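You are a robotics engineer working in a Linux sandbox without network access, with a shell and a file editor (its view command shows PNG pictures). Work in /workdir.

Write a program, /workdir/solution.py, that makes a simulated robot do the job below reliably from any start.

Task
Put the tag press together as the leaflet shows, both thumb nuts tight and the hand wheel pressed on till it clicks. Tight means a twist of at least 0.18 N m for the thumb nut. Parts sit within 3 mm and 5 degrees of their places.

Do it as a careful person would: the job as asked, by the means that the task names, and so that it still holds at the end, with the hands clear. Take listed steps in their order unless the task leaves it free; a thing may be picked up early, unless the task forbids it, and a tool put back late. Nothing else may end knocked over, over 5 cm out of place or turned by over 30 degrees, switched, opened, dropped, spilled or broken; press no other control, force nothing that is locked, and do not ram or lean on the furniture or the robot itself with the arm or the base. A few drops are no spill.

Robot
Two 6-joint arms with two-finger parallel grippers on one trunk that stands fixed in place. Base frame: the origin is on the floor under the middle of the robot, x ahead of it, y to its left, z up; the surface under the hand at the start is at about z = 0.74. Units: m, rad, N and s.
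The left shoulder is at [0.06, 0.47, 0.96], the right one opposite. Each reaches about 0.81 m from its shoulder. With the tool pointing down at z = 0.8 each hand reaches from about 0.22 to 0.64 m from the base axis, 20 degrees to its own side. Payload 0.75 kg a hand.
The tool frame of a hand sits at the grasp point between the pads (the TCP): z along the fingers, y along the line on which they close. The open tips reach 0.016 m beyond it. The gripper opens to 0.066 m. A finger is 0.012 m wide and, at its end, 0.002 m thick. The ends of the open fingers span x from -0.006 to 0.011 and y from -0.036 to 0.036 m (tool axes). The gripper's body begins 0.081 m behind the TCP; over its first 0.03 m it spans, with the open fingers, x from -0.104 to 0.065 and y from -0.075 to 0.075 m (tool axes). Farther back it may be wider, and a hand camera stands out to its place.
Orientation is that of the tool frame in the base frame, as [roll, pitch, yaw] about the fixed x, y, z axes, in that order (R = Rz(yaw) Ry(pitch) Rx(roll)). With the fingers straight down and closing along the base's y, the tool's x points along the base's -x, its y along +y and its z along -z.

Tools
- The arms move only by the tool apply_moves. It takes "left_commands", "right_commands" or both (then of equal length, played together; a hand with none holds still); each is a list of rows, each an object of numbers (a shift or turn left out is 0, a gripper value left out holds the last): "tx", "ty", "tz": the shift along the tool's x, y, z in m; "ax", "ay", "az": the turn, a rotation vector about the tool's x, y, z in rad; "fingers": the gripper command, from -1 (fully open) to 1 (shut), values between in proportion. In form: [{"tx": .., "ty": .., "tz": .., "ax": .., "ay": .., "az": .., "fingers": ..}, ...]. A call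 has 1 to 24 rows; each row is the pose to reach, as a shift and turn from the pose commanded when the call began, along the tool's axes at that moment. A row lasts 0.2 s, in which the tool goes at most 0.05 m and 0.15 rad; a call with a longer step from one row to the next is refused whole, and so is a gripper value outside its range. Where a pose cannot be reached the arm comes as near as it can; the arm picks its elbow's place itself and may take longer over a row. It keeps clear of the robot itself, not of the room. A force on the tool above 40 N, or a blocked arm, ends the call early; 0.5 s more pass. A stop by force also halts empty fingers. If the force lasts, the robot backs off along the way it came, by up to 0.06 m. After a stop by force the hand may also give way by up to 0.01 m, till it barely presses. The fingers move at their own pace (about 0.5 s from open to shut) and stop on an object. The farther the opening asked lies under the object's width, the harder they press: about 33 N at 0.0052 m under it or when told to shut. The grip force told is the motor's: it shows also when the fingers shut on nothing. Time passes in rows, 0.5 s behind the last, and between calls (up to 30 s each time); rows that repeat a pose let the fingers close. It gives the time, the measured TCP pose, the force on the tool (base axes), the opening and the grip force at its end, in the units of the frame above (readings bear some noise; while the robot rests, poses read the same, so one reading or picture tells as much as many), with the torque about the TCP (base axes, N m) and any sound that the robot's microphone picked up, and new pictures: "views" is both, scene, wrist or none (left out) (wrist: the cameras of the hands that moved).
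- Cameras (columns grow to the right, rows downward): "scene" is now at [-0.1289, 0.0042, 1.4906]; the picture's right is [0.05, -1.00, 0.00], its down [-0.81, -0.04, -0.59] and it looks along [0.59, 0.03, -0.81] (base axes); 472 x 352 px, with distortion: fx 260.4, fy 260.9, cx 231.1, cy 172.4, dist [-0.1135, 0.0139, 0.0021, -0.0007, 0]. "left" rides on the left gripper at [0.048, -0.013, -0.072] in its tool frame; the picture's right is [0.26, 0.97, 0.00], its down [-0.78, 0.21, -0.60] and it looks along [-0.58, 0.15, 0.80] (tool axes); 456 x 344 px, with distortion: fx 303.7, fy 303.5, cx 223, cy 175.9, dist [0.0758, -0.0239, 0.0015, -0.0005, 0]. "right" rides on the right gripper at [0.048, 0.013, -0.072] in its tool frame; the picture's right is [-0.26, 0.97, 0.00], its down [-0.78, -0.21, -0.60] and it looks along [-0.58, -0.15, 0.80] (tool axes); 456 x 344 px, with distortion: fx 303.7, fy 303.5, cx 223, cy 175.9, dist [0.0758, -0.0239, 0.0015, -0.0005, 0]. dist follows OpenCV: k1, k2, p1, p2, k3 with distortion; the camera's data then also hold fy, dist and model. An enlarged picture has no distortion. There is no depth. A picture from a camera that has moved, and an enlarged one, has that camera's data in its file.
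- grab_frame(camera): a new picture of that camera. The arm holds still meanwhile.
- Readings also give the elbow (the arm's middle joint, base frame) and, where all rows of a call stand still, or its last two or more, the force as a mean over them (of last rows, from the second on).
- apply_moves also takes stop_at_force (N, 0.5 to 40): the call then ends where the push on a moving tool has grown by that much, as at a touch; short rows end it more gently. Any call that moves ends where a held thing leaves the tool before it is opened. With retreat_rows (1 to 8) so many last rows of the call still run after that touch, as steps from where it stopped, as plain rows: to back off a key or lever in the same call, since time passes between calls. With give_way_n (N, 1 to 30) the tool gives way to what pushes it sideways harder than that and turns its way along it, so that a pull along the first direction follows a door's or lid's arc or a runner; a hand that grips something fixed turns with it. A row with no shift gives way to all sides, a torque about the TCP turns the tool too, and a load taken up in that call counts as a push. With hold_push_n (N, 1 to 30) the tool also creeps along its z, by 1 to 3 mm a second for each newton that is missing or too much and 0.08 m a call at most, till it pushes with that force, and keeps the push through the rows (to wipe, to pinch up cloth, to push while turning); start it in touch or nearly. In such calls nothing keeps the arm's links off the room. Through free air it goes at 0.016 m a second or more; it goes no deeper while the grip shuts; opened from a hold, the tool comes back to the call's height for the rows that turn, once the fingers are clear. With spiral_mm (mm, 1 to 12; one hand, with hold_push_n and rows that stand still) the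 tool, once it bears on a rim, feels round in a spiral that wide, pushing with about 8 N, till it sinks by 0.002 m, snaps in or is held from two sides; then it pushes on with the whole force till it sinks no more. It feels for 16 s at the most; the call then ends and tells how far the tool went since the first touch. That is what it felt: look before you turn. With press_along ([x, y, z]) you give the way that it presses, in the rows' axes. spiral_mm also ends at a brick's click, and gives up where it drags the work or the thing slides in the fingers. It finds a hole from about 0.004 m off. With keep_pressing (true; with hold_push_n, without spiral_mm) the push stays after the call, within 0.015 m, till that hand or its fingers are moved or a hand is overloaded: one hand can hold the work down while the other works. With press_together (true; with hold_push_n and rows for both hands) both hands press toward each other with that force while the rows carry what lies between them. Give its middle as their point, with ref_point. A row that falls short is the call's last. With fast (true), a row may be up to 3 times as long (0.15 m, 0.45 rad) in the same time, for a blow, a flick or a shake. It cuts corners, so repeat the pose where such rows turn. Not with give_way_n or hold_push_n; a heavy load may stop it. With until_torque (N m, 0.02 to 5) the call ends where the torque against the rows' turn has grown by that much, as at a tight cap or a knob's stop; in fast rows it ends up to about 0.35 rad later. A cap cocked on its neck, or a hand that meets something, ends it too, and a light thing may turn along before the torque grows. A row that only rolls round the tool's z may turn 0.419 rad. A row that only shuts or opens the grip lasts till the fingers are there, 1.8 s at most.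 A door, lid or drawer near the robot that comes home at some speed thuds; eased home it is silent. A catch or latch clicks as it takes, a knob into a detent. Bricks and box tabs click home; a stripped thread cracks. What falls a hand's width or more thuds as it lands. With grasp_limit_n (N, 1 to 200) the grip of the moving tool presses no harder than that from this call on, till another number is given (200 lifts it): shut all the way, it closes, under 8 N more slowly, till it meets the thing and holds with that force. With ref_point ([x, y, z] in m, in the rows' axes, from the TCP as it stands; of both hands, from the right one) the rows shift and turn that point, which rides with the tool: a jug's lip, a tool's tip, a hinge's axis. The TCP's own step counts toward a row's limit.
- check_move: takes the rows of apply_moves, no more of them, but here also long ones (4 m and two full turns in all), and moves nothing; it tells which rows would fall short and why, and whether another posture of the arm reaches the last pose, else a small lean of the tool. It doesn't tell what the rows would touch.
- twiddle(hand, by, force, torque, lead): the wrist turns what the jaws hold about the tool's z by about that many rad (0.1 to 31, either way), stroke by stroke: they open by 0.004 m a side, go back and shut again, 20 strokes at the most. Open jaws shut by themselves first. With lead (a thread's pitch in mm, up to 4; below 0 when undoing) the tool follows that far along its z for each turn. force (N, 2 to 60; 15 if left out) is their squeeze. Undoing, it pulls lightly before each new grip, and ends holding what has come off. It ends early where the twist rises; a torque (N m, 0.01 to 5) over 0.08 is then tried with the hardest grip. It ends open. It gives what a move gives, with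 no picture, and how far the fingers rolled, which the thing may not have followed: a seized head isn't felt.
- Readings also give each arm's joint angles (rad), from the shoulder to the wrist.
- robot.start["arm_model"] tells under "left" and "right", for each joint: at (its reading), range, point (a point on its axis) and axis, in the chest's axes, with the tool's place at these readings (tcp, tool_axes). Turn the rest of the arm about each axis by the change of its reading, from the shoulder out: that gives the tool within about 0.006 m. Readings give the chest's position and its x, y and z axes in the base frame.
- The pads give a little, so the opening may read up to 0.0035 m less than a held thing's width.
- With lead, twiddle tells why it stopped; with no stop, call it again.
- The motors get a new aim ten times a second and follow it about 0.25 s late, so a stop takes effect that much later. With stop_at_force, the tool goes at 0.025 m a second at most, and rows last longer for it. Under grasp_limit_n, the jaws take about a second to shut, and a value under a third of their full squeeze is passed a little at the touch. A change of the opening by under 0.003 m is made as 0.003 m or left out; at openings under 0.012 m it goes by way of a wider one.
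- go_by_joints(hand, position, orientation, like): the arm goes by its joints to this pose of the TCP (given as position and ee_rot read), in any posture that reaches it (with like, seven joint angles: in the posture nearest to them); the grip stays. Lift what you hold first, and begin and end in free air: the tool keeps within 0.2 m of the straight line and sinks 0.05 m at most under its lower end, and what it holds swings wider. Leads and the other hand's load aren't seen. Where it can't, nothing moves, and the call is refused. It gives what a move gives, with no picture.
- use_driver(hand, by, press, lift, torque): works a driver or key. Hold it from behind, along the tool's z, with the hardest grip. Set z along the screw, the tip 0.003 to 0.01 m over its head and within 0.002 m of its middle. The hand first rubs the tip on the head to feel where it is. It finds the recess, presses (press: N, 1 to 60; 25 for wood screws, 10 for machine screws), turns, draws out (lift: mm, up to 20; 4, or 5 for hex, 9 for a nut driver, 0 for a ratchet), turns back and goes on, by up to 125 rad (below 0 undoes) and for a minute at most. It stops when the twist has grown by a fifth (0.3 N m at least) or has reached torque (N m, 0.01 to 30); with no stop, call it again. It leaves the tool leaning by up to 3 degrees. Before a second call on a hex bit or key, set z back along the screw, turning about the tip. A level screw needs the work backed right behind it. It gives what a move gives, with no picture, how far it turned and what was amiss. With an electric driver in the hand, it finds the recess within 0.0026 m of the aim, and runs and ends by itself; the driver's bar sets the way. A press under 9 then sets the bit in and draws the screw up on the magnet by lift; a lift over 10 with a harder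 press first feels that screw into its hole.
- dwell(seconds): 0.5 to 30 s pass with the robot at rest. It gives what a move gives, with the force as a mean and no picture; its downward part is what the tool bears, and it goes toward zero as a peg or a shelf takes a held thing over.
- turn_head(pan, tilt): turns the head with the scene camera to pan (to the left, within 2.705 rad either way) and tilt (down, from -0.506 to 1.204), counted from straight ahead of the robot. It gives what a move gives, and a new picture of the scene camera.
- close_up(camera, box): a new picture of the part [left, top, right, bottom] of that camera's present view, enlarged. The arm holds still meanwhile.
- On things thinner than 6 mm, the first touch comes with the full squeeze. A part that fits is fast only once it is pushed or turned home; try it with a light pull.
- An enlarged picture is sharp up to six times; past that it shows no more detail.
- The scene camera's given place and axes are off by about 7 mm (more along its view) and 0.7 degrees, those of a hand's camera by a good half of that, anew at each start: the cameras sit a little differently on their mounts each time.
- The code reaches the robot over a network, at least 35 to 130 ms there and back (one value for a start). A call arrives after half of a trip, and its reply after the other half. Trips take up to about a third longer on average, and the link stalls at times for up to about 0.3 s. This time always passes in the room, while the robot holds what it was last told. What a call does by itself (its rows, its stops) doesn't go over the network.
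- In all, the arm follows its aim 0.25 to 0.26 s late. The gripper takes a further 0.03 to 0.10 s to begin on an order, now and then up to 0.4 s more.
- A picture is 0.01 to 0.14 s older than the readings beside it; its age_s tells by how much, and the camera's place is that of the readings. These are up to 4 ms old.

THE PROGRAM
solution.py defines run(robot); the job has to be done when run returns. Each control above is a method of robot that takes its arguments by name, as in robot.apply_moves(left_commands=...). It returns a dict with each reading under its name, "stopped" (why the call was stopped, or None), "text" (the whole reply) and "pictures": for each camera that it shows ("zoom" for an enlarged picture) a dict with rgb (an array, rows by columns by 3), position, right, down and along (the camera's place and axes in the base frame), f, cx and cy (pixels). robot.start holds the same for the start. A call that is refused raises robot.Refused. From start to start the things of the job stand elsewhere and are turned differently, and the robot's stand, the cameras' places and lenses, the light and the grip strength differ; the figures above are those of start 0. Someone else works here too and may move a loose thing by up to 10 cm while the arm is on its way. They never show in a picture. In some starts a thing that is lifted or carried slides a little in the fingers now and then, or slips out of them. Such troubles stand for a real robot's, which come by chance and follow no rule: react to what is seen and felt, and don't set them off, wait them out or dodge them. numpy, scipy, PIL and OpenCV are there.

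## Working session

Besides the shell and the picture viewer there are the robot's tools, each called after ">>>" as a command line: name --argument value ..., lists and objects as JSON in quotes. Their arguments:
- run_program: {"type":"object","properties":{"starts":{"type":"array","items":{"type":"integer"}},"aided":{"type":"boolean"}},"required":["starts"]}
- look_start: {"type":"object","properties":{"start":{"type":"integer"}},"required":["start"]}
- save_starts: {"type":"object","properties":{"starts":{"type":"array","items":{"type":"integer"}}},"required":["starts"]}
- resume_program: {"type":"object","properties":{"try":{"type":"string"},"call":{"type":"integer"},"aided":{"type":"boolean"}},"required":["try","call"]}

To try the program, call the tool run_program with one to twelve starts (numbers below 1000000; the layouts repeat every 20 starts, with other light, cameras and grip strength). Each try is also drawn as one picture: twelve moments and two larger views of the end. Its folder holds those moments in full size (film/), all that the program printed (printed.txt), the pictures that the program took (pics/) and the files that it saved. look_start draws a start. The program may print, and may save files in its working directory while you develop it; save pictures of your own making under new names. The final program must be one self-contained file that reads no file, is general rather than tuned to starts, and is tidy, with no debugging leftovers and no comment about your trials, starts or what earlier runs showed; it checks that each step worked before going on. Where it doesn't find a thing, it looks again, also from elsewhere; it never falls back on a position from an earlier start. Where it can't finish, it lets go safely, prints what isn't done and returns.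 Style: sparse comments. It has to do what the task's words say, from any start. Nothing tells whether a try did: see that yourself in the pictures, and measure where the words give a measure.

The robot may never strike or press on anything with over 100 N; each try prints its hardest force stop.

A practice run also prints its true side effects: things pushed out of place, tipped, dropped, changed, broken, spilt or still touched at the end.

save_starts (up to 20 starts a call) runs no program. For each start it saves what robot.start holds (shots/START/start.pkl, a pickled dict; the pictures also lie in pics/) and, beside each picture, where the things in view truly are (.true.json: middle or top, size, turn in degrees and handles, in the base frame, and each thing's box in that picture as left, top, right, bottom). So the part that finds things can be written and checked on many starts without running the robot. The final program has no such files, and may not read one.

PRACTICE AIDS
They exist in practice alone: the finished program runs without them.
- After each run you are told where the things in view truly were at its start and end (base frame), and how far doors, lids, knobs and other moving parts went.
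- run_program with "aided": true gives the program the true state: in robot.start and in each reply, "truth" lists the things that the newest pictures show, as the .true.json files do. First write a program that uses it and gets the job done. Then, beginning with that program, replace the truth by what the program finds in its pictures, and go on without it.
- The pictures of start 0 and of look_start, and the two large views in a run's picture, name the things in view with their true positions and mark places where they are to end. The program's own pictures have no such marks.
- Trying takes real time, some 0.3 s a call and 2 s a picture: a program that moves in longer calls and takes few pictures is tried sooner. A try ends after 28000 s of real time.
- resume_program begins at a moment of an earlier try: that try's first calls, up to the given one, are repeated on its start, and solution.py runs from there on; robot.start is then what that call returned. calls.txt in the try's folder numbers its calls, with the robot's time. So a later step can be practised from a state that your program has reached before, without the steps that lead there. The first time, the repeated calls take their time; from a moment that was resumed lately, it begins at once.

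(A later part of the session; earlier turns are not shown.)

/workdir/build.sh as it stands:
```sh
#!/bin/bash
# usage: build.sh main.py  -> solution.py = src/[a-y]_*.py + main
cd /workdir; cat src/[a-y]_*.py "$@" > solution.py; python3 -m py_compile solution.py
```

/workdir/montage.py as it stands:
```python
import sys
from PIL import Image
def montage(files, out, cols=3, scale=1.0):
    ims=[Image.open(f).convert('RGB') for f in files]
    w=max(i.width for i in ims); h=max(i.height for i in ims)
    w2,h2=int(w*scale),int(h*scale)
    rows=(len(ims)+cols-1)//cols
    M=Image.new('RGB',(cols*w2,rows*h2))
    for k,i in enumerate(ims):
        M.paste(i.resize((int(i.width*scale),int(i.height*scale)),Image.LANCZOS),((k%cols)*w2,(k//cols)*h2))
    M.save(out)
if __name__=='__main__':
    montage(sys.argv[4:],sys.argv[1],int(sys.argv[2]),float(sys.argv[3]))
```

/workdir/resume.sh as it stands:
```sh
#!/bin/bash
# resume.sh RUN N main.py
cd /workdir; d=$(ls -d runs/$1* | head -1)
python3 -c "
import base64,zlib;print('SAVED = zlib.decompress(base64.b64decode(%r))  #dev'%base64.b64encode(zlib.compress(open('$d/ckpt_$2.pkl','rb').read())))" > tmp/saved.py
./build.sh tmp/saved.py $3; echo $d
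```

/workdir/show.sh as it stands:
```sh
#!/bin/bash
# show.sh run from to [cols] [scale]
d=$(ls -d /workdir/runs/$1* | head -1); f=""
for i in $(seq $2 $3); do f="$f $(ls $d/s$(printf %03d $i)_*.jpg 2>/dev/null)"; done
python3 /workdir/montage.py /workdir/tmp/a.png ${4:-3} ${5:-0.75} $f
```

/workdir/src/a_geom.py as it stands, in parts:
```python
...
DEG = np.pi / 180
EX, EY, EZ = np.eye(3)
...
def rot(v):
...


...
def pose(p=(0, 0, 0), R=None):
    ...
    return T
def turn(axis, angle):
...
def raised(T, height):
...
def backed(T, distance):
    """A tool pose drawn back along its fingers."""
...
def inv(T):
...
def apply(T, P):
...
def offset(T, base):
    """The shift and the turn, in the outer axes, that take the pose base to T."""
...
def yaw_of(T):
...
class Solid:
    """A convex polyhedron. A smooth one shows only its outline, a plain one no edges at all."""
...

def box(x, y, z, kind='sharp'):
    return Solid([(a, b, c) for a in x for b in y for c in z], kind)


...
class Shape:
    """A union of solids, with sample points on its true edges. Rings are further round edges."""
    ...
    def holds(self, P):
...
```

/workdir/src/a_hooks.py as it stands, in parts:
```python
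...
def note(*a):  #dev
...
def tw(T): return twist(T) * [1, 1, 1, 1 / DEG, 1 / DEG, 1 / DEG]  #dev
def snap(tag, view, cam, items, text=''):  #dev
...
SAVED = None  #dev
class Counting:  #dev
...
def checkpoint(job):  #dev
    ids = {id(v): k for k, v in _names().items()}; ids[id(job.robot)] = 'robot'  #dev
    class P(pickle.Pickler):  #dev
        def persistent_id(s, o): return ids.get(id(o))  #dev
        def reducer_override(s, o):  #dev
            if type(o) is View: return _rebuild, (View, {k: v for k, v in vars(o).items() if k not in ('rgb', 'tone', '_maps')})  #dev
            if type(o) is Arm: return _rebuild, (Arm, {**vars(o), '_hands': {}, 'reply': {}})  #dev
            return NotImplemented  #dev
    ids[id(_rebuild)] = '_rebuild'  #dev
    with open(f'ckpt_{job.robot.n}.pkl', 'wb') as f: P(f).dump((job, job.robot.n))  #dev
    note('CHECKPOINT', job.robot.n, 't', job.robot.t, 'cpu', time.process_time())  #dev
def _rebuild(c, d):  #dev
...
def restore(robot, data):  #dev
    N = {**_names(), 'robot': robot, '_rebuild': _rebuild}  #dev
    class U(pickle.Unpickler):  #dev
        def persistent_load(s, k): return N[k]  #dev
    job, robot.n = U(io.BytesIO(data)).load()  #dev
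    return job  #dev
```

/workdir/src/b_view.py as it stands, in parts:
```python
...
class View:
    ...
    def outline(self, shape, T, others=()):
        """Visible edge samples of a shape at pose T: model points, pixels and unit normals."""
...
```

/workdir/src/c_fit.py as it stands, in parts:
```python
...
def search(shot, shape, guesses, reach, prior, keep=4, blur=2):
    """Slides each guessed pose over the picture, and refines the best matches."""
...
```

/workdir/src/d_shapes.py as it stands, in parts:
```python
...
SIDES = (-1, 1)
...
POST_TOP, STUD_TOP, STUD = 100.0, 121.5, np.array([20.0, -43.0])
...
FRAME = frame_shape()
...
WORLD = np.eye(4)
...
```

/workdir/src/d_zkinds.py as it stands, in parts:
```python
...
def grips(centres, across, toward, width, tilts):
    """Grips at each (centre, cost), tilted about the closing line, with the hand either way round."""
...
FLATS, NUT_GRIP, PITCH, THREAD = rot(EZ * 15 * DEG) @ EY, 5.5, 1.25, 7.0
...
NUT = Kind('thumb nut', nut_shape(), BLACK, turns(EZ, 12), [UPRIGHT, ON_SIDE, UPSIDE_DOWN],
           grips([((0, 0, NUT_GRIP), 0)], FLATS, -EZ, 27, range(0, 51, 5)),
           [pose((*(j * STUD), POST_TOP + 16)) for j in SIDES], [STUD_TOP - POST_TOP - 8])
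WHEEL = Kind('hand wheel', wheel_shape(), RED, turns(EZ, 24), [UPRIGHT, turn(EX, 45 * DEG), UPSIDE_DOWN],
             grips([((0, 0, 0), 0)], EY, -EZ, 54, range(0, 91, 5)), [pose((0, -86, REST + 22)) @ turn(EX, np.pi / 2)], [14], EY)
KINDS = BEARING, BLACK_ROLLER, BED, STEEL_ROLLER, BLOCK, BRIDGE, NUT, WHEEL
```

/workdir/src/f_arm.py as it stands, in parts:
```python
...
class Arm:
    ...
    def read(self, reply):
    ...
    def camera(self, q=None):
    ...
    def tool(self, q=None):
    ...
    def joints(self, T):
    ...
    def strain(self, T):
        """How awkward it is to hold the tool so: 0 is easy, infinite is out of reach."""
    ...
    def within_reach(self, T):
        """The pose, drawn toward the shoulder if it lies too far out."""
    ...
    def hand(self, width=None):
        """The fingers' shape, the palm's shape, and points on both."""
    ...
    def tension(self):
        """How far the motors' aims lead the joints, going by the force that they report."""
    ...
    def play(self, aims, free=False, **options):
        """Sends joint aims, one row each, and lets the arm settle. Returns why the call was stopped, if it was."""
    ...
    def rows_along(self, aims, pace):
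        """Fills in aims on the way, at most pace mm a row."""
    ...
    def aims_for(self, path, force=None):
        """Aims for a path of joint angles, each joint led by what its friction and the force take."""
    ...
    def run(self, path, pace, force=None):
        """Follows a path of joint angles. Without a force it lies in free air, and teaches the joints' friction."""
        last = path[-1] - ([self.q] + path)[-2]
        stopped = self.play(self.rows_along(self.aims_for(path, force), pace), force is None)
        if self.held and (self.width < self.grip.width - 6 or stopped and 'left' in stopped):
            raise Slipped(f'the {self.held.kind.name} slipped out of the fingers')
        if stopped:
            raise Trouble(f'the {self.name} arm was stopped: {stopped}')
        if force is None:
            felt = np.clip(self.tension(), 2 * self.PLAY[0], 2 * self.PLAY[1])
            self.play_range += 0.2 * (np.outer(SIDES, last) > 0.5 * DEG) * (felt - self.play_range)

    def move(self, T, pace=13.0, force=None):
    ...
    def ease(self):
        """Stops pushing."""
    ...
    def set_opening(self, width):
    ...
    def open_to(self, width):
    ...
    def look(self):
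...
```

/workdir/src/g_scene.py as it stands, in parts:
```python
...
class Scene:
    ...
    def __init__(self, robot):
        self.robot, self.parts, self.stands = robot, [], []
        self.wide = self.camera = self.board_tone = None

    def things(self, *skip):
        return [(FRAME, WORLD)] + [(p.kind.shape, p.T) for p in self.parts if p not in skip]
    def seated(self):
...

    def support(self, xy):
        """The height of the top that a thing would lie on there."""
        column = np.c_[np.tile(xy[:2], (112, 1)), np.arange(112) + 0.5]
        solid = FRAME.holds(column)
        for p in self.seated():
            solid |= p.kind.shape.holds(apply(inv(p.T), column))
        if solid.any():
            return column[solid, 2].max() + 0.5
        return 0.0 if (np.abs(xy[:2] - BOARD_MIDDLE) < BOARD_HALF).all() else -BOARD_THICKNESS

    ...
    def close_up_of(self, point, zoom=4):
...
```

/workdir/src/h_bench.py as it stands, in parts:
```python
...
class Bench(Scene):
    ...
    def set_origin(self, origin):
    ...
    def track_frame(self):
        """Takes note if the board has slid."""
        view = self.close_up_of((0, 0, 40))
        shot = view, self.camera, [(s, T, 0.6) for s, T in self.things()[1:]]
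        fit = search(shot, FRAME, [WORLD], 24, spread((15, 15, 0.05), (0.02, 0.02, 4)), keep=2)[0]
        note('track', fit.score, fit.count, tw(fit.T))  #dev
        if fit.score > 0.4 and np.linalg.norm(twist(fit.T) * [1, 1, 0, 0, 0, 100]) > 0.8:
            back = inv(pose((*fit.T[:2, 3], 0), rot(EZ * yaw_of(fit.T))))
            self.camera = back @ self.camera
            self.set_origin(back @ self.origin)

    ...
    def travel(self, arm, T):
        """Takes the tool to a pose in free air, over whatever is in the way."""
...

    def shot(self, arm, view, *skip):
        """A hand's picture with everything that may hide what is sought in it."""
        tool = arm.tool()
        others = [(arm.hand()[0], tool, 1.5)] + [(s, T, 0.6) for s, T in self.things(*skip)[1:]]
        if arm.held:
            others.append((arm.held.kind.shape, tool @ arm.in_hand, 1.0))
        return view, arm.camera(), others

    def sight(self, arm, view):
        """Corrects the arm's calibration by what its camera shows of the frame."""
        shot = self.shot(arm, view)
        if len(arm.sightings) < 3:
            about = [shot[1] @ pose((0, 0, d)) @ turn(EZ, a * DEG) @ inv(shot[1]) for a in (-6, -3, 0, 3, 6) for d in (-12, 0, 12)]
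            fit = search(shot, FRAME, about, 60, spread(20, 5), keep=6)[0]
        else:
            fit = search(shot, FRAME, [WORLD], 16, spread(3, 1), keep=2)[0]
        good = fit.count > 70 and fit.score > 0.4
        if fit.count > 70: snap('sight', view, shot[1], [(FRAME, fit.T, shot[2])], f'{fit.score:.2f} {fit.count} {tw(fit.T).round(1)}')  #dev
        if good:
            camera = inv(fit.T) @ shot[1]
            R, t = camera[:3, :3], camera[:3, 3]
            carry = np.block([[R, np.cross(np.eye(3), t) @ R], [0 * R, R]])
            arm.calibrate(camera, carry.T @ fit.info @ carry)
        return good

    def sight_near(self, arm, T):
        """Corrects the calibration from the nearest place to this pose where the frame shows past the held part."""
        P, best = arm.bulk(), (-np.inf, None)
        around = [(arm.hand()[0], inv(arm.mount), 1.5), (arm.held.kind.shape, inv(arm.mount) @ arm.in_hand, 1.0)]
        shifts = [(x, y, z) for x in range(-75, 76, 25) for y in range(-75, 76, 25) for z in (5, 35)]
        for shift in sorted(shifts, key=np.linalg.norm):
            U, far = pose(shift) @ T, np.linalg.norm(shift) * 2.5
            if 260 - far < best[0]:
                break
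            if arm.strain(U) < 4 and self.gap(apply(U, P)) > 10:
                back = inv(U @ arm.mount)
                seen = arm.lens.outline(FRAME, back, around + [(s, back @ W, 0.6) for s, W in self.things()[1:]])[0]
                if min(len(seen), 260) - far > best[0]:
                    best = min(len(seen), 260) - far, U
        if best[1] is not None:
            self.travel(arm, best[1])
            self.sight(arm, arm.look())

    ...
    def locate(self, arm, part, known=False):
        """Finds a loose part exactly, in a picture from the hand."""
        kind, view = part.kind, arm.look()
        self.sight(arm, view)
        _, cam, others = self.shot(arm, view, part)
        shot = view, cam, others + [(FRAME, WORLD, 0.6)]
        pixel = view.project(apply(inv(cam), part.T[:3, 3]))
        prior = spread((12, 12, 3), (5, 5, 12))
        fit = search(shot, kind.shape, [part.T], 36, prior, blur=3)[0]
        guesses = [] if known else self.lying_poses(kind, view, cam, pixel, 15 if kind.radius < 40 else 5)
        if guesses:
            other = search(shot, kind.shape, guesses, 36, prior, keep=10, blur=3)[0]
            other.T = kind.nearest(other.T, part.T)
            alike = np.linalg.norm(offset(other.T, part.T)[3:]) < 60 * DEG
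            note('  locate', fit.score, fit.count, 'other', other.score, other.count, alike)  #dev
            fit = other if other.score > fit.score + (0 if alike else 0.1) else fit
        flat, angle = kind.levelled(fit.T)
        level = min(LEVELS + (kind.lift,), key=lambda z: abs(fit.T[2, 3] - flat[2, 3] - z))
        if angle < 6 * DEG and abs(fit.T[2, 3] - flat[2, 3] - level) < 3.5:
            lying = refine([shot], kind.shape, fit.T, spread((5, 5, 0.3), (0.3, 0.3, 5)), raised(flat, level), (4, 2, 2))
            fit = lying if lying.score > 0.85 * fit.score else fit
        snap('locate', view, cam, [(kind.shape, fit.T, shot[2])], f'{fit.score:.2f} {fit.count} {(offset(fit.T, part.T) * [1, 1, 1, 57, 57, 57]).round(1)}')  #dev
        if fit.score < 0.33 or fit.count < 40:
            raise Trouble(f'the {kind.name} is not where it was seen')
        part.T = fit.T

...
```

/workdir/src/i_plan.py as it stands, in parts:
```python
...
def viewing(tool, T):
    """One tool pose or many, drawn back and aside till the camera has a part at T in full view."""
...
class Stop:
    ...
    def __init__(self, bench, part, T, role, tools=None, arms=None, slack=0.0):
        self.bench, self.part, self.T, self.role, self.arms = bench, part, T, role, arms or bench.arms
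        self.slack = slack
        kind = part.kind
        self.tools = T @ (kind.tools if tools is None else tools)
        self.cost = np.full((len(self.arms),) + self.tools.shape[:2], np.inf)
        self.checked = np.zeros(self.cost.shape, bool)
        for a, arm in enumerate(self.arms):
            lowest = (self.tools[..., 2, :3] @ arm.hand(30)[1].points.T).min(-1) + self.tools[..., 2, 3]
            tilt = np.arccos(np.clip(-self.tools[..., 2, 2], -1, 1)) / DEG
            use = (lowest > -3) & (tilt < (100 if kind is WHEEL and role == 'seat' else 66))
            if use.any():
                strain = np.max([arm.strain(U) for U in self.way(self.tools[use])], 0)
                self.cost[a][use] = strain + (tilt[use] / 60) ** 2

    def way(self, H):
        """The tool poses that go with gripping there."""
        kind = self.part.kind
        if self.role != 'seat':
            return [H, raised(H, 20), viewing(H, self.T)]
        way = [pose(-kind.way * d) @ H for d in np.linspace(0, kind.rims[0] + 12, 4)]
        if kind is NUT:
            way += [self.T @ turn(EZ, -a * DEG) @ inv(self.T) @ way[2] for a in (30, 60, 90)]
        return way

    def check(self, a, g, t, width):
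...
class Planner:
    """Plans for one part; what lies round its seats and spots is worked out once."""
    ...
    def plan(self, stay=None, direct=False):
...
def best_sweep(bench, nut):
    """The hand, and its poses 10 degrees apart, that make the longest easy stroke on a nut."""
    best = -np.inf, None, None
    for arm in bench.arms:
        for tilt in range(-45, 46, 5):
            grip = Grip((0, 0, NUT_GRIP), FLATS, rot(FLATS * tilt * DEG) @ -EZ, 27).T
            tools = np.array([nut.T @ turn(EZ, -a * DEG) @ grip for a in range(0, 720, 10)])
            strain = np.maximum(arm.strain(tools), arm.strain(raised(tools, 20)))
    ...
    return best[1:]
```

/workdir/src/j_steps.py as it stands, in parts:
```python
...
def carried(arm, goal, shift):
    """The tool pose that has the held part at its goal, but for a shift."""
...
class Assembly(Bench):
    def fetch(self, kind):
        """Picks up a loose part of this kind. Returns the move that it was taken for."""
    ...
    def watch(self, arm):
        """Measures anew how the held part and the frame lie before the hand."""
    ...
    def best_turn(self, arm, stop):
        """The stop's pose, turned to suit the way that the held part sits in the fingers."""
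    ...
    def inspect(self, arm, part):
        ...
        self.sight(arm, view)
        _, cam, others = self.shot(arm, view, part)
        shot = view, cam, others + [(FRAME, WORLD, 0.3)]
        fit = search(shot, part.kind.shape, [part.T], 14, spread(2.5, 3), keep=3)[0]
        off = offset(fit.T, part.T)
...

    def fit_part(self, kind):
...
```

View /workdir/tmp/a.png

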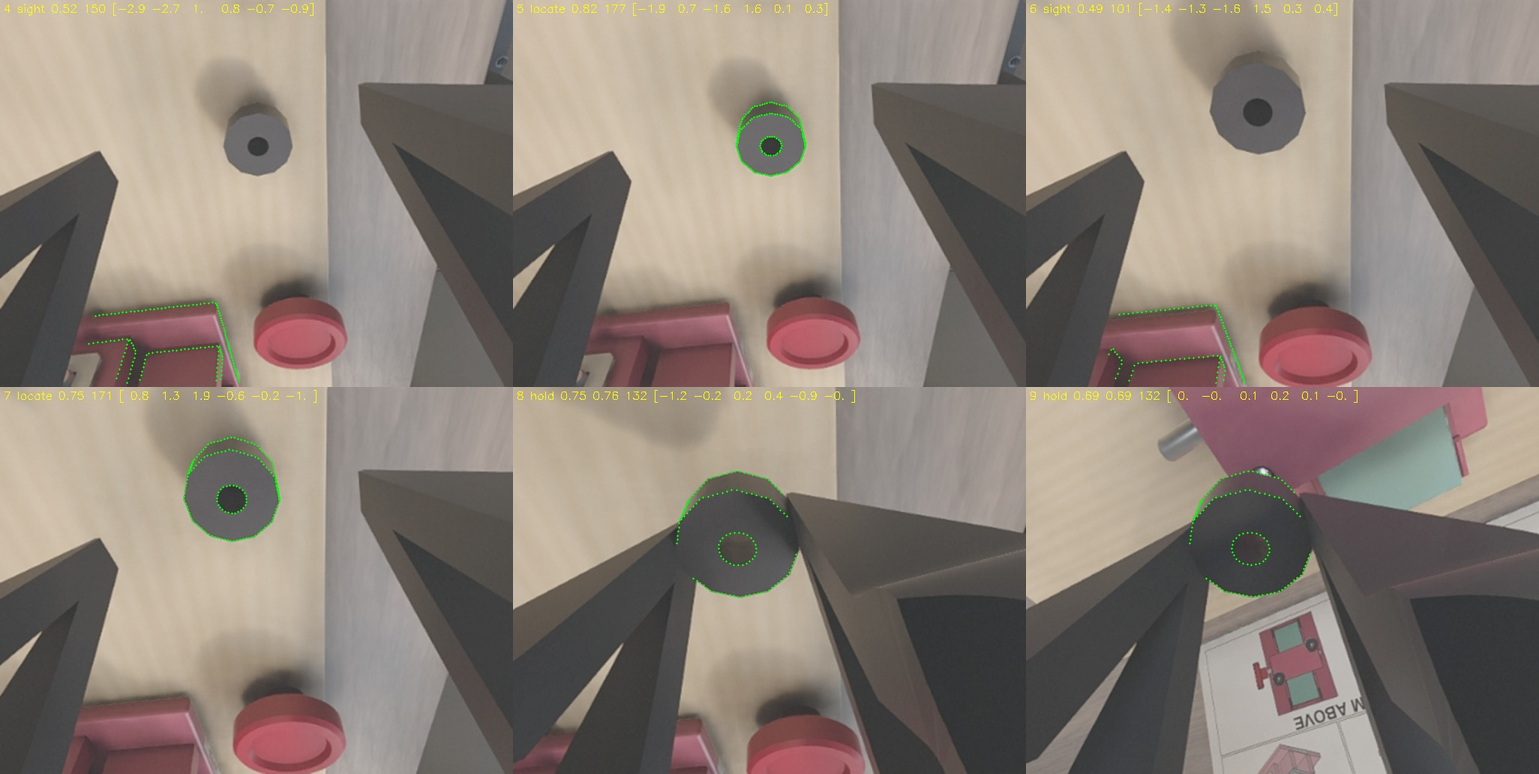

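```bash
cd /workdir && python3 - <<'E'
p='/workdir/src/h_bench.py'; s=open(p).read()
s=s.replace("def sight(self, arm, view):","def sight(self, arm, view, least=110):")
s=s.replace("good = fit.count > 70 and fit.score > 0.4","good = fit.count > least and fit.score > 0.42")
s=s.replace("if fit.count > 70: snap","if fit.count > least: snap")
s=s.replace("""        kind, view = part.kind, arm.look()
        self.sight(arm, view)""","""        kind, view = part.kind, arm.look()
        self.sight(arm, view, 240)""")
open(p,'w').write(s)
p='/workdir/src/f_arm.py'; s=open(p).read()
s=s.replace("""        if force is None:
            felt""","""        if force is None:
            felt""")
open(p,'w').write(s)
p='/workdir/src/i_plan.py'; s=open(p).read()
s=s.replace("""        way = [pose(-kind.way * d) @ H for d in np.linspace(0, kind.rims[0] + 12, 4)]
        if kind is NUT:
            way += [self.T @ turn(EZ, -a * DEG) @ inv(self.T) @ way[2] for a in (30, 60, 90)]
        return way
""","""        return [pose(-kind.way * d) @ H for d in np.linspace(0, kind.rims[0] + 12, 4)]
""")
s=s.replace("range(-45, 46, 5)","range(-50, 51, 5)")
open(p,'w').write(s)
p='/workdir/src/d_zkinds.py'; s=open(p).read()
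s=s.replace("[pose((*(j * STUD), POST_TOP + 16)) for j in SIDES], [STUD_TOP - POST_TOP - 8])","[pose((*(j * STUD), POST_TOP + 16 + THREAD)) for j in SIDES], [STUD_TOP - POST_TOP - 8 - THREAD])")
open(p,'w').write(s)
E
cat > exp/n3.py <<'E'


def run(robot):
    robot = Counting(robot)
    job = restore(robot, SAVED)
    for a in job.arms: a.play_range = a.PLAY.copy()
    job.arms[1].aim = job.arms[1].q + job.arms[1].tension()
    job.fit_part(NUT)
    checkpoint(job)
    nut = next(p for p in job.seated() if p.kind is NUT)
    arm, tools = best_sweep(job, nut)
    note('SWEEP', arm.name, len(tools), tw(tools[0]))
    on_nut = inv(nut.T) @ tools
    arm.set_opening(46)
    job.travel(arm, viewing(tools[0], nut.T))
    job.locate(arm, nut, known=True)
    job.travel(arm, backed(tools[0], 25))
    job.locate(arm, nut, known=True)
    T = pose(nut.T[:3, 3], rot(EZ * yaw_of(nut.T)))
    note('NUT', tw(T))
    n = len(tools); drop = PITCH / 36
    for k in range(40):
        way = [raised(T, -drop * i) @ on_nut[i] for i in range(n)]
        if k: arm.run([arm.joints(arm.within_reach(raised(T, 0.5) @ U)) for U in on_nut[-2::-1]], 40)
        else: arm.move(way[0], 6)
        e0 = tw(inv(way[0]) @ arm.tool())
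        arm.open_to(0)
        e1 = tw(inv(way[0]) @ arm.tool()); w = arm.width
        stopped = arm.play(arm.rows_along(arm.aims_for([arm.joints(arm.within_reach(U)) for U in way[1:]], -2 * EZ), 40), until_torque=0.3)
        turned = yaw_of(arm.tool() @ inv(way[-1])) / DEG
        note('stroke', k, T[2, 3], 'before', e0[:3], 'shut', e1[:3], w, 'end', tw(inv(way[-1]) @ arm.tool()), arm.force, arm.moment, arm.width, stopped)
        if stopped: break
        arm.open_to(46)
        T = raised(T, -drop * (n - 1))
        if T[2, 3] < 116: T[2, 3] = 116
    print(arm.reply['text'][:1500])
    checkpoint(job)
    for k in range(12):
        U = arm.tool(); U = T @ turn(EZ, -4 * DEG) @ inv(T) @ U
        arm.play(arm.rows_along([arm.aim + arm.joints(U) - arm.q], 5))
        note('more', yaw_of(arm.tool()) / DEG, arm.force, arm.moment, arm.width, [l for l in arm.reply['text'].split('\n') if not l.startswith(('left', 'right', 'chest', 'head', 't:'))])
    arm.ease(); arm.open_to(46); arm.move(backed(arm.tool(), 30))
    job.locate(arm, nut, known=True); note('NUT', tw(nut.T))
E
./resume.sh 016_start1 390 exp/n3.py
```

```text
runs/016_start1
```

>>> resume_program --try "016_start1" --call 390

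```text
start 1: the program ran to its end; ended at 972 s after 134 calls; force stops 0; side effects: none; picture: runs/021_start1/film.png
truly, at the start (base frame, m): forked bearing middle [0.366, 0.05, 0.772], turned 28.0 degrees; brass pressure block middle [0.474, -0.292, 0.755], turned 138.0 degrees; forked bearing middle [0.344, 0.156, 0.772], turned 52.0 degrees; brass pressure block middle [0.384, -0.317, 0.755], turned -168.0 degrees; black roller middle [0.415, 0.115, 0.76], turned 0.0 degrees; steel roller middle [0.475, 0.105, 0.76], turned 1.0 degrees; press bed plate middle [0.54, 0.122, 0.76], turned 0.0 degrees; press bridge middle [0.538, -0.22, 0.76], turned -90.0 degrees; thumb nut middle [0.317, -0.298, 0.754], turned 127.0 degrees; thumb nut middle [0.325, -0.232, 0.754], turned 172.0 degrees; hand wheel middle [0.317, -0.108, 0.76], turned -110.0 degrees; tag press frame middle [0.45, -0.06, 0.807], turned -90.0 degrees; tag press board middle [0.44, -0.06, 0.748], turned -90.0 degrees; tea towel middle [0.643, 0.377, 0.762], its own corners [[0.779, 0.391, 0.741], [0.659, 0.439, 0.741], [0.516, 0.293, 0.741], [0.623, 0.431, 0.77]], 20% lying open; tag press leaflet middle [0.702, -0.048, 0.873], turned -90.0 degrees
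truly, at the end (base frame, m): forked bearing middle [0.451, -0.103, 0.796], turned -90.0 degrees; brass pressure block middle [0.451, -0.016, 0.835], turned -90.0 degrees; forked bearing middle [0.451, -0.016, 0.796], turned -90.0 degrees; brass pressure block middle [0.451, -0.102, 0.835], turned -90.0 degrees; black roller middle [0.451, -0.06, 0.785], turned -180.0 degrees; steel roller middle [0.451, -0.07, 0.821], turned 0.0 degrees; press bed plate middle [0.456, -0.059, 0.803], turned 90.0 degrees; press bridge middle [0.451, -0.059, 0.85], turned -90.0 degrees; thumb nut middle [0.318, -0.298, 0.754], turned 127.0 degrees; thumb nut middle [0.471, -0.102, 0.862], turned -70.0 degrees; hand wheel middle [0.318, -0.108, 0.76], turned -110.0 degrees; tag press frame middle [0.451, -0.059, 0.807], turned -90.0 degrees; tag press board middle [0.441, -0.06, 0.748], turned -90.0 degrees; tag press leaflet middle [0.702, -0.048, 0.873], turned -90.0 degrees; tea towel middle [0.643, 0.377, 0.762], its own corners [[0.779, 0.391, 0.741], [0.659, 0.439, 0.741], [0.516, 0.293, 0.741], [0.623, 0.431, 0.77]], 20% lying open
t: 950.4
left_position: [0.2693, 0.4231, 1.0073]
left_ee_rot: [-3.117, 0.028, -3.137]
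left_ft_force: [-1.0, -0.4, 0.4]
left_moment: [0.0, -0.01, -0.02]
left_width: 0.0335
left_grip_force: 0.0
left_joint angles: [0.202, -0.49, 0.0, 2.215, 0.019, 1.386, 0.204]
left_elbow: [-0.0268, 0.488, 1.2531]
right_position: [0.4718, -0.0968, 0.8745]
right_ee_rot: [-3.119, -0.01, -1.824]
right_ft_force: [-7.5, -7.8, -0.8]
right_moment: [0.23, -0.12, -0.29]
right_width: 0.0259
right_grip_force: 30.4
right_joint angles: [0.745, 0.813, 0.0, 0.92, -0.024, 1.405, -0.569]
right_elbow: [0.25, -0.2941, 1.123]
right joints allow a turn about the tool's z of: [3.491, -2.443]
chest position: [0.0001, 0.0001, 0.9599]
chest axes: [[1.0, 0.0, -0.0001], [0.0, 1.0, 0.0], [0.0001, 0.0, 1.0]]
head pan, tilt: [0.0, 0.949]
stopped in row 11 (right hand): the torque grew by the amount asked; the commanded pose is now the measured one
```

```bash
cd /workdir; cut -c1-250 runs/021_start1/notes.txt | grep -v "  locate \|travel"
```

```text
PLAN thumb nut right 2.52 1 seat [ 20. -43. 123.] grip [ -2.8   -0.75  13.5  178.46  23.49   0.  ] tool [-125.12 -169.66   20.65  133.88 -119.22    0.88]
track 0.57 611 [ 0.46  0.57  0.   -0.   -0.    0.02]
  [s000_locate] 0.81 177 [-4.2 -0.5 -2.3  1.3  0.7  1.8]
  [s001_locate] 0.76 171 [ 0.1 -0.3  0.7 -0.2 -0.2 -1.6]
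GRASP thumb nut miss [ 0.58  0.2  -0.14 -0.06  0.15 -0.22] after [ 0.24 -0.16 -0.03  0.11  0.04 -0.22] width 25.90 27 30.40
  [s002_hold] 0.74 0.75 129 [-0.3 -0.2  0.3  0.2 -0.1  0.3]
  [s003_hold] 0.73 0.73 129 [ 0.  -0.   0.1  0.   0.1  0.3]
    feed 11.00 False [ 2.21 -0.9  13.15 -0.04 -0.12 -0.58] [1.6  0.98 3.21]
    feed 2.00 False [ 1.46 -1.12  5.94 -0.04 -0.13 -0.32] [5.29 4.11 9.35]
    feed 2.00 True [ 1.51 -0.97  6.05  0.24 -0.38 -0.22] [ 7.09  5.27 10.48]
  held up 6.05 0
  [s004_hold] 0.75 0.75 129 [-0.  -0.   0.   0.1 -0.1  0.2]
    feed 11.00 False [ 1.98  1.74 12.81  0.67 -0.39 -0.01] [12.89 10.86 -0.53]
    feed 2.00 False [ 0.71  0.63  6.04  0.25 -0.39  0.08] [-2.03 -2.41  3.32]
    feed 2.00 True [ 0.82  0.64  6.04  0.3  -0.4  -0.03] [ 2.4   1.43 10.2 ]
  held up 6.04 1
    feed 11.00 False [ 0.89  1.63 13.68  0.58 -0.48 -0.01] [-1.96 -2.57  1.45]
    feed 2.00 False [ 0.35  1.48  5.96  0.47 -0.45 -0.04] [2.64 1.27 5.73]
    feed 2.00 True [ 0.4   1.55  5.96  0.3  -0.22 -0.03] [-8.88 -8.54  4.98]
  held up 5.96 2
    feed 11.00 False [ 1.14 -1.81 13.51 -0.04 -0.19  0.12] [ 8.15  7.43 -0.44]
    feed 2.00 False [-0.21 -2.08  5.82  0.16 -0.07 -0.21] [-1.72 -2.3   5.67]
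    feed 2.00 True [ 0.41 -1.38  5.83  0.16 -0.07 -0.2 ] [-10.67  -9.7    6.94]
  held up 5.83 3
  [s005_hold] 0.75 0.75 129 [-0.   0.  -0.   0.  -0.1  0.2]
    feed 11.00 False [ 1.    1.27 11.36 -0.17 -0.13 -0.1 ] [13.02 11.82 -0.54]
    feed 2.00 False [ 0.08  1.94  6.    0.19 -0.11  0.1 ] [0.76 1.3  6.42]
    feed 2.00 True [ 0.29  2.06  5.91  0.3  -0.14  0.09] [ 2.84  3.27 11.26]
  held up 5.91 4
    feed 11.00 False [-0.16  1.02 13.3   0.46 -0.42  0.1 ] [-0.18  0.14  2.36]
    feed 2.00 False [-1.45 -0.11  4.08  0.43 -0.3   0.06] [1.43 1.35 2.95]
    feed -4.50 False [-0.84 -0.3  -0.73  0.06  0.1  -0.04] [-11.73 -10.64   1.49]
    feed -4.50 True [-0.59 -0.29 -0.83  0.13 -0.04 -0.34] [ 3.53  3.   14.62]
  [s006_hold] 0.74 0.74 129 [ 0.   0.  -0.   0.2 -1.1  0.2]
  home [-0.59 -0.29 -0.8  -0.93  0.39 -0.55]
  [s007_inspect] 0.77 171 [-0.5 -0.2 -0.6 -0.9  0.7 -0.9]
CHECKPOINT 443 t 695.40 cpu 5.55
SWEEP right 31 [ 17.2  -43.75 136.5  178.46  23.49   0.  ]
  [s008_locate] 0.78 177 [-0.  -0.1 -1.8 -0.4  1.1 -0.3]
  [s009_locate] 0.74 171 [ 0.4  0.2  1.2  1.2 -0.2 -1. ]
NUT [ 20.42 -42.9  122.47   0.     0.   178.74]
stroke 0 122.47 before [-0.42  0.02 -0.48] shut [-0.62 -0.03 -0.08] 26.50 end [-0.8  -0.49  0.08  0.43 -0.23 -0.1 ] [6.86 5.23 1.78] [-0.02 -0.07  0.16] 26.30 None
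stroke 1 121.43 before [-0.9   0.21 -0.5 ] shut [-0.56  0.09 -0.61] 26.80 end [-0.48 -0.38 -0.55  0.14  0.05 -0.37] [7.07 5.78 3.55] [-0.11  0.12  0.14] 26.80 None
stroke 2 120.39 before [-1.43 -1.36 -1.25] shut [-1.51  0.07 -1.13] 26.30 end [-1.17 -0.3  -0.79  0.31 -0.24 -0.21] [6.55 4.91 1.58] [-0.05 -0.09  0.14] 25.90 None
stroke 3 119.35 before [-0.08 -0.92 -0.51] shut [-0.07 -0.19 -0.6 ] 26.50 end [-0.24 -0.57 -0.41 -0.09 -0.02 -0.08] [6.39 5.14 1.8 ] [ 0.12 -0.07  0.12] 26.30 None
stroke 4 118.30 before [-1.39 -0.73 -0.04] shut [-1.43 -0.22 -0.12] 26.80 end [-1.59 -0.94  0.17 -0.08 -0.14  0.1 ] [2.62 1.03 0.33] [ 0.2  -0.25  0.11] 26.80 None
stroke 5 117.26 before [-2.09 -1.31 -0.86] shut [-2.64 -0.02 -1.03] 26.50 end [-2.7  -0.53 -0.38  0.26 -0.42  0.04] [1.47 0.   1.  ] [-0.02  0.03  0.13] 25.90 None
stroke 6 116.22 before [0.14 0.5  0.09] shut [ 0.08 -0.03 -0.02] 26.50 end [-0.34 -0.86  0.36 -0.04  0.15 -0.29] [7.59 6.08 0.24] [-0.03 -0.21  0.13] 26.30 None
stopped right stopped in row 11 (right hand): the torque grew by the amount asked; the commanded pose is now the measured one
stroke 7 116.00 before [-0.69 -0.72  0.78] shut [-0.48  0.05  0.78] 26.80 end [  5.37  -0.04   0.15  -0.18   0.29 178.61] [-7.5 -7.8 -0.8] [ 0.23 -0.12 -0.29] 25.90 stopped in row 11 (right hand): the torque grew by the amount asked; the commanded po
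CHECKPOINT 508 t 950.40 cpu 8.13
more -106.93 [-5.09 -6.    0.11] [-0.05 -0.17  0.48] 25.90 []
more -111.06 [-0.56 -2.16 -0.09] [ 0.   -0.04  0.57] 26.30 []
more -115.07 [ 1.   -0.3   0.38] [-0.14  0.02  0.52] 26.60 []
more -119.26 [-0.23 -1.36 -0.09] [-0.11 -0.04  0.48] 26.80 []
more -123.27 [-0.35 -1.41 -0.18] [-0.14 -0.05  0.4 ] 26.80 []
more -127.16 [-5.84 -6.32  0.  ] [-0.07 -0.13  0.36] 26.80 []
more -131.23 [-6.44 -6.86  0.28] [-0.01 -0.22  0.3 ] 26.60 []
more -135.87 [-8.39 -8.19 -0.05] [ 0.16 -0.2   0.21] 26.30 []
more -139.59 [-1.11 -1.84  1.65] [-0.05  0.25  0.29] 25.90 []
more -143.26 [3.16 1.92 1.49] [-0.24  0.11  0.52] 25.90 []
more -146.87 [-0.28 -1.71  0.22] [-0.06 -0.03  0.61] 26.10 []
more -150.88 [-0.42 -1.94 -0.04] [ 0.01 -0.11  0.55] 26.50 []
  [s010_locate] 0.64 170 [-0.8 -1.5 -7.  -0.9 -0.9 -9.2]
NUT [ 19.64 -44.36 115.5   -0.11   0.   169.47]
```

```bash
cd /workdir
cat >> devlib.py <<'E'
def load(run,n,start=None):
    d=glob.glob(f'/workdir/runs/{run}*')[0]
    class R: pass
    return restore(R,open(f'{d}/ckpt_{n}.pkl','rb').read())
E
cat > t1.py <<'E'
from devlib import *
job=load('016_start1',390); arm=job.arms[1]
import time
for kind in (WHEEL,):
    p=next(p for p in job.parts if p.kind is kind); print(tw(p.T))
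    t=time.time(); pl=Planner(job,p); m=pl.plan(); print(time.time()-t)
    if m:
        print(m.arm.name,m.cost,m.hops,tw(m.grip.T),tw(m.tool))
        a=job.arms.index(m.arm); g=kind.grips.index(m.grip); H=m.to.tools[g,m.to.cost[a,g].argmin()]; print(H.round(2),m.arm.joints(H)/DEG)
nut=next(p for p in job.parts if p.kind is NUT)
G=NUT.grips[0].T; T=pose((0,0,26))@NUT.seats[1]@turn(EZ,np.pi)@G
around=[(arm.hand(26)[0],inv(arm.mount),1.5),(NUT.shape,inv(arm.mount)@inv(G),1.0)]
for z in(5,35,70):
  print(z)
  for x in range(-100,101,25):
    row=[]
    for y in range(-100,101,25):
        U=pose((x,y,z))@T; back=inv(U@arm.mount)
        row.append(len(arm.lens.outline(FRAME,back,around+[(s,back@W,0.6) for s,W in job.things()[1:]])[0])*(1 if arm.strain(U)<4 else -1))
    print(x,row)
E
python3 t1.py; grep -n "travel" runs/021_start1/notes.txt | head -5
```

```text
[-133.64  -48.06   21.87    0.27   -1.19    4.85]
0.26271915435791016
right 3.6229413731962605 1 [  3.61   0.     7.71 166.3    0.   -68.88] [-132.57  -51.49   29.58 -119.75   83.29   48.44]
[[  0.     1.    -0.     0.  ]
 [  0.71  -0.     0.71 -93.71]
 [  0.71  -0.    -0.71  78.61]
 [  0.     0.     0.     1.  ]] [ 24.65  33.98 100.22  63.81  45.99  66.5 ]
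5
-100 [66, 102, 172, 206, 208, 183, 179, 279, 303]
-75 [24, 32, 65, 143, 129, 99, 133, 168, 138]
-50 [60, 84, 96, 86, 108, 115, 130, 123, -104]
-25 [20, 12, 16, 12, 0, 19, 72, -86, -56]
0 [22, 27, 37, 17, 0, 48, -63, -37, -37]
25 [51, 79, 63, 60, 61, -58, -84, -74, -65]
50 [28, 48, 54, 64, -74, -72, -77, -89, -85]
75 [24, 30, -38, -35, -39, -33, -33, -36, -35]
100 [0, 0, 0, 0, 0, 0, 0, 0, 0]
35
-100 [108, 150, 205, 234, 215, 190, 196, 257, 257]
-75 [33, 52, 101, 166, 140, 150, 174, 189, -168]
-50 [92, 106, 78, 78, 75, 98, 103, 116, -141]
-25 [21, 13, 25, 15, 37, 48, 86, -92, -97]
0 [37, 46, 50, 67, 37, 52, -72, -82, -40]
25 [37, 42, 55, 74, 78, -70, -83, -103, -86]
50 [48, 55, 68, -60, -77, -69, -69, -77, -70]
75 [0, 0, 0, 0, 0, 0, 0, 0, 0]
100 [0, 0, 0, 0, 0, 0, 0, 0, 0]
70
-100 [110, 149, 145, 238, 160, 141, 186, 235, -231]
-75 [71, 105, 119, 131, 112, 149, 176, 170, -162]
-50 [107, 109, 78, 87, 91, 57, 98, -181, -190]
-25 [23, 27, 42, 63, 44, 37, -82, -119, -122]
0 [62, 89, 92, 87, 74, -58, -101, -126, -117]
25 [41, 64, 78, 101, -108, -87, -103, -120, -129]
50 [57, 62, -69, -66, -71, -62, -61, -70, -66]
75 [0, 0, 0, 0, 0, 0, 0, 0, 0]
100 [0, 0, 0, 0, 0, 0, 0, 0, 0]
2:travel right [-122.18 -193.51   76.03  133.88 -119.22    0.88] height 140
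6:travel right [-128.87 -170.67   46.39  136.17 -117.42   -1.27] height 0
10:travel right [ 19.57 -45.37 168.32 142.44 109.95   0.42] height 75
11:travel right [ 19.57 -45.37 163.32 142.44 109.95   0.42] height 0
44:travel right [ 41.25 -37.31 191.5  178.46  23.49   0.  ] height 165
```

```bash
cd /workdir && python3 - <<'E'
p='/workdir/src/a_geom.py'; s=open(p).read()
s=s.replace('''

def box(x, y, z''','''
    def moved(self, T):
        solid = Solid(apply(T, self.points), self.kind)
        if self.round:
            solid.round = (*apply(T, self.round[:2]), self.round[2])
        return solid


def box(x, y, z''',1)
open(p,'w').write(s)

p='/workdir/src/g_scene.py'; s=open(p).read()
s=s.replace("""        self.wide = self.camera = self.board_tone = None
""","""        self.wide = self.camera = self.board_tone = None
        self.press = FRAME
""")
s=s.replace('''    def support(self''','''    def loose(self, *skip):
        return [(p.kind.shape, p.T) for p in self.parts if p.seat is None and p not in skip]

    def update_press(self):
        """The frame and the parts in it, as one landmark."""
        self.press = Shape(FRAME.solids + [s.moved(p.T) for p in self.seated() for s in p.kind.shape.solids], pitch=2.5)

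    def support(self''')
s=s.replace('''        solid = FRAME.holds(column)
        for p in self.seated():
            solid |= p.kind.shape.holds(apply(inv(p.T), column))
''','''        solid = self.press.holds(column)
''')
open(p,'w').write(s)

p='/workdir/src/h_bench.py'; s=open(p).read()
s=s.replace('''        shot = view, self.camera, [(s, T, 0.6) for s, T in self.things()[1:]]
        fit = search(shot, FRAME,''','''        shot = view, self.camera, [(s, T, 0.6) for s, T in self.loose()]
        fit = search(shot, self.press,''')
s=s.replace('''    def shot(self, arm, view, *skip):
        """A hand's picture with everything that may hide what is sought in it."""
        tool = arm.tool()
        others = [(arm.hand()[0], tool, 1.5)] + [(s, T, 0.6) for s, T in self.things(*skip)[1:]]
''','''    def shot(self, arm, view, things):
        """A hand's picture, with the things that may hide what is sought in it."""
        tool = arm.tool()
        others = [(arm.hand()[0], tool, 1.5)] + [(s, T, 0.6) for s, T in things]
''')
s=s.replace("shot = self.shot(arm, view)\n","shot = self.shot(arm, view, self.loose())\n")
s=s.replace("search(shot, FRAME, about","search(shot, self.press, about").replace("search(shot, FRAME, [WORLD], 16","search(shot, self.press, [WORLD], 16").replace("[(FRAME, fit.T, shot[2])], f'{fit.score:.2f} {fit.count} {tw","[(self.press, fit.T, shot[2])], f'{fit.score:.2f} {fit.count} {tw")
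s=s.replace("arm.lens.outline(FRAME, back, around + [(s, back @ W, 0.6) for s, W in self.things()[1:]])[0]","arm.lens.outline(self.press, back, around)[0]")
s=s.replace('''        _, cam, others = self.shot(arm, view, part)
        shot = view, cam, others + [(FRAME, WORLD, 0.6)]
''','''        shot, cam = self.shot(arm, view, self.things(part)), arm.camera()
''')
open(p,'w').write(s)

p='/workdir/src/j_steps.py'; s=open(p).read()
s=s.replace('''        _, cam, others = self.shot(arm, view, part)
        shot = view, cam, others + [(FRAME, WORLD, 0.3)]
''','''        shot, cam = self.shot(arm, view, self.things(part)), arm.camera()
''')
open(p,'w').write(s)

p='/workdir/src/d_zkinds.py'; s=open(p).read()
s=s.replace("grips([((0, 0, 0), 0)], EY, -EZ, 54, range(0, 91, 5))","[g for tilt in range(0, 61, 5) for g in grips([((0, 0, 0), (tilt / 20) ** 2)], EY, -EZ, 54, [tilt])]")
open(p,'w').write(s)
p='/workdir/src/i_plan.py'; s=open(p).read()
s=s.replace('''            tilt = np.arccos(np.clip(-self.tools[..., 2, 2], -1, 1)) / DEG
            use = (lowest > -3) & (tilt < (100 if kind is WHEEL and role == 'seat' else 66))
''','''            tilt = np.arccos(np.clip(self.tools[..., :3, 2] @ (kind.way if role == 'seat' else -EZ), -1, 1)) / DEG
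            use = (lowest > -3) & (tilt < 66)
''')
open(p,'w').write(s)
p='/workdir/src/a_hooks.py'; s=open(p).read()
s=s.replace("'cpu', time.process_time())","'cpu', time.process_time(), time.strftime('%H:%M:%S'))")
s=s.replace("    return job  #dev","""    for a in job.arms:  #dev
        if not hasattr(a, 'play_range'): a.play_range = a.PLAY.copy(); a.aim = a.q + a.tension()  #dev
    job.update_press()  #dev
    return job  #dev""")
open(p,'w').write(s)
E
cat > t1.py <<'E'
from devlib import *
job=load('016_start1',390); arm=job.arms[1]
import time
p=next(p for p in job.parts if p.kind is WHEEL); kind=WHEEL
for F in ((450,-60),(500,90),(500,-60),(400,90),(400,-60)):
    job.set_origin(inv(pose((*F,746))))
    t=time.time(); pl=Planner(job,p); m=pl.plan(); print(F,time.time()-t)
    if m:
        print(m.arm.name,m.cost,m.hops,tw(m.grip.T),tw(m.tool))
        a=job.arms.index(m.arm); g=kind.grips.index(m.grip); H=m.to.tools[g,m.to.cost[a,g].argmin()]; print(H[:3].round(2).tolist(),m.arm.joints(H)/DEG)
E
python3 t1.py
```

```text
(450, -60) 0.2717444896697998
right 2.8178069377388795 1 [   3.59    0.      7.72   -0.   -175.     -0.  ] [-130.55  -49.63   29.65  -38.3  -171.97   -2.56]
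[[-0.0, -1.0, -0.0, 0.0], [-0.09, 0.0, 1.0, -93.72], [-1.0, 0.0, -0.09, 78.59]] [  18.68   50.08  101.53  102.02   78.44 -151.8 ]
(500, 90) 0.05515861511230469
right 4.689162749455997 1 [   5.46    0.      6.53   -0.   -160.     -0.  ] [-134.73  -53.47   28.35 -127.09 -106.74  -24.07]
[[0.24, -0.97, 0.09, -1.41], [-0.34, -0.0, 0.94, -92.53], [-0.91, -0.26, -0.33, 80.28]] [  35.36   54.51   75.61   99.43   48.43 -142.3 ]
(500, -60) 0.06371641159057617
right 3.2621672098764045 1 [   4.25    0.      7.37   -0.   -170.     -0.  ] [-129.94  -49.91   29.31  -37.18 -167.19   -4.12]
[[-0.0, -1.0, -0.0, 0.0], [-0.17, 0.0, 0.98, -93.37], [-0.98, 0.0, -0.17, 79.25]] [  17.11   52.23   89.65   95.38   73.31 -140.86]
(400, 90) 0.02980351448059082
right 3.107861485968278 1 [   4.25    0.      7.37   -0.   -170.     -0.  ] [-137.27  -50.53   29.16 -168.16  -52.85  -16.61]
[[-0.0, -1.0, -0.0, 0.0], [-0.17, 0.0, 0.98, -93.37], [-0.98, 0.0, -0.17, 79.25]] [  40.21   49.94   95.44  117.12   61.24 -148.81]
(400, -60) 0.06389665603637695
right 2.623605244376284 1 [   3.59    0.      7.72   -0.   -175.     -0.  ] [-130.55  -49.63   29.65  -38.3  -171.97   -2.56]
[[-0.26, -0.97, -0.02, 0.93], [-0.09, 0.0, 1.0, -93.72], [-0.96, 0.26, -0.08, 78.46]] [  20.75   46.91  111.65  104.18   80.06 -143.84]
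```

```bash
cd /workdir && cat > exp/w1.py <<'E'


def said(arm): return [l for l in arm.reply['text'].split('\n') if not l.startswith(('left', 'right', 'chest', 'head', 't:'))]


def run(robot):
    robot = Counting(robot)
    job = restore(robot, SAVED)
    checkpoint(job)
    move = job.fetch(WHEEL)
    arm = move.arm
    goal = job.best_turn(arm, move.to); way = EY
    job.sight_near(arm, carried(arm, goal, -way * 40))
    job.travel(arm, carried(arm, goal, -way * 40))
    arm.move(carried(arm, goal, -way * 30), 4)
    job.watch(arm)
    W = arm.tool() @ arm.in_hand
    v = job.close_up_of(W[:3, 3] + 20 * EY, 6); snap('side', v, job.camera, [(WHEEL.shape, W), (job.press, WORLD)]); snap('side', v, job.camera, [])
    pickle.dump((v, job.camera, W), open('side.pkl', 'wb'))
    checkpoint(job)
    for k in range(6):
        for d in (22, 17, 12, 7):
            arm.move(carried(arm, goal, -way * d), 4, 0 * way)
            note('  feed', d, offset(arm.tool() @ arm.in_hand, goal) * [1, 1, 1, 57.3, 57.3, 57.3], arm.force, said(arm))
        arm.move(carried(arm, goal, -way * 7), 4, 4 * way)
        note('  push', d, offset(arm.tool() @ arm.in_hand, goal) * [1, 1, 1, 57.3, 57.3, 57.3], arm.force, said(arm))
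        W = arm.tool() @ arm.in_hand
        v = job.close_up_of(W[:3, 3] + 20 * EY, 6); snap('side', v, job.camera, [])
        job.watch(arm)
        if k == 2: break
        arm.move(carried(arm, goal, -way * 28), 4, 0 * way)
    checkpoint(job)
E
./resume.sh 016_start1 390 exp/w1.py
```

```text
runs/016_start1
```

>>> resume_program --try "016_start1" --call 390

```text
start 1: the program crashed; ended at 640 s after 22 calls; force stops 0; side effects: tp wheel is still touched; picture: runs/022_start1/film.png
truly, at the start (base frame, m): forked bearing middle [0.366, 0.05, 0.772], turned 28.0 degrees; brass pressure block middle [0.474, -0.292, 0.755], turned 138.0 degrees; forked bearing middle [0.344, 0.156, 0.772], turned 52.0 degrees; brass pressure block middle [0.384, -0.317, 0.755], turned -168.0 degrees; black roller middle [0.415, 0.115, 0.76], turned 0.0 degrees; steel roller middle [0.475, 0.105, 0.76], turned 1.0 degrees; press bed plate middle [0.54, 0.122, 0.76], turned 0.0 degrees; press bridge middle [0.538, -0.22, 0.76], turned -90.0 degrees; thumb nut middle [0.317, -0.298, 0.754], turned 127.0 degrees; thumb nut middle [0.325, -0.232, 0.754], turned 172.0 degrees; hand wheel middle [0.317, -0.108, 0.76], turned -110.0 degrees; tag press frame middle [0.45, -0.06, 0.807], turned -90.0 degrees; tag press board middle [0.44, -0.06, 0.748], turned -90.0 degrees; tea towel middle [0.643, 0.377, 0.762], its own corners [[0.779, 0.391, 0.741], [0.659, 0.439, 0.741], [0.516, 0.293, 0.741], [0.623, 0.431, 0.77]], 20% lying open; tag press leaflet middle [0.702, -0.048, 0.873], turned -90.0 degrees
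truly, at the end (base frame, m): forked bearing middle [0.451, -0.103, 0.796], turned -90.0 degrees; brass pressure block middle [0.451, -0.102, 0.835], turned -90.0 degrees; black roller middle [0.451, -0.06, 0.785], turned -180.0 degrees; steel roller middle [0.451, -0.07, 0.821], turned 0.0 degrees; press bed plate middle [0.456, -0.059, 0.803], turned 90.0 degrees; press bridge middle [0.451, -0.059, 0.85], turned -89.0 degrees; thumb nut middle [0.318, -0.298, 0.754], turned 127.0 degrees; thumb nut middle [0.326, -0.232, 0.754], turned 172.0 degrees; hand wheel middle [0.456, -0.168, 0.826], turned -1.0 degrees; tag press frame middle [0.451, -0.059, 0.807], turned -90.0 degrees; tag press board middle [0.441, -0.06, 0.748], turned -90.0 degrees; tag press leaflet middle [0.702, -0.048, 0.873], turned -90.0 degrees; tea towel middle [0.643, 0.377, 0.762], its own corners [[0.779, 0.391, 0.741], [0.659, 0.439, 0.741], [0.516, 0.293, 0.741], [0.623, 0.431, 0.77]], 20% lying open
Traceback (most recent call last):
  File "solution.py", line 1631, in run
    pickle.dump((v, job.camera, W), open('side.pkl', 'wb'))
    ~~~~~~~~~~~^^^^^^^^^^^^^^^^^^^^^^^^^^^^^^^^^^^^^^^^^^^^
_pickle.PicklingError: Can't pickle <class '<run_path>.View'>: import of module '<run_path>' failed
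```

```bash
cd /workdir; cut -c1-200 runs/022_start1/notes.txt | grep -v "  locate \|travel"; ./show.sh 022 2 13 4 0.57
```

```text
CHECKPOINT 390 t 0 cpu 1.15 23:30:44
PLAN hand wheel right 2.84 1 seat [  0. -86.  75.] grip [   3.59    0.      7.72   -0.   -175.     -0.  ] tool [-130.55  -49.63   29.65  -38.3  -171.97   -2.56]
track 0.42 1392 [-0.46  0.69  0.   -0.   -0.    0.04]
  [s000_sight] 0.52 326 [-1.3 -0.3 -1.2  0.1  0.1 -0.1]
  [s001_locate] 0.66 472 [ -0.3  -0.1   0.1  -0.1   1.3 -13.3]
  [s002_locate] 0.55 430 [-0.2 -0.5  0.1 -0.1  0.1  2.4]
GRASP hand wheel miss [-0.56  0.98 -1.21 -0.09  0.14  0.16] after [-0.53  1.08 -1.21 -0.09  0.14  0.16] width 52.60 54 30.00
  [s003_hold] 0.55 0.55 417 [ 0.  -0.   0.9 -0.3  0.7 -0. ]
  [s004_hold] 0.57 0.58 416 [ 0.  -0.  -0.   0.3 -0.1  0.1]
  [s005_sight] 0.73 133 [-0.6 -2.1 -6.2  0.8  0.2 -0.3]
  [s006_side] 
  [s007_side] 
```

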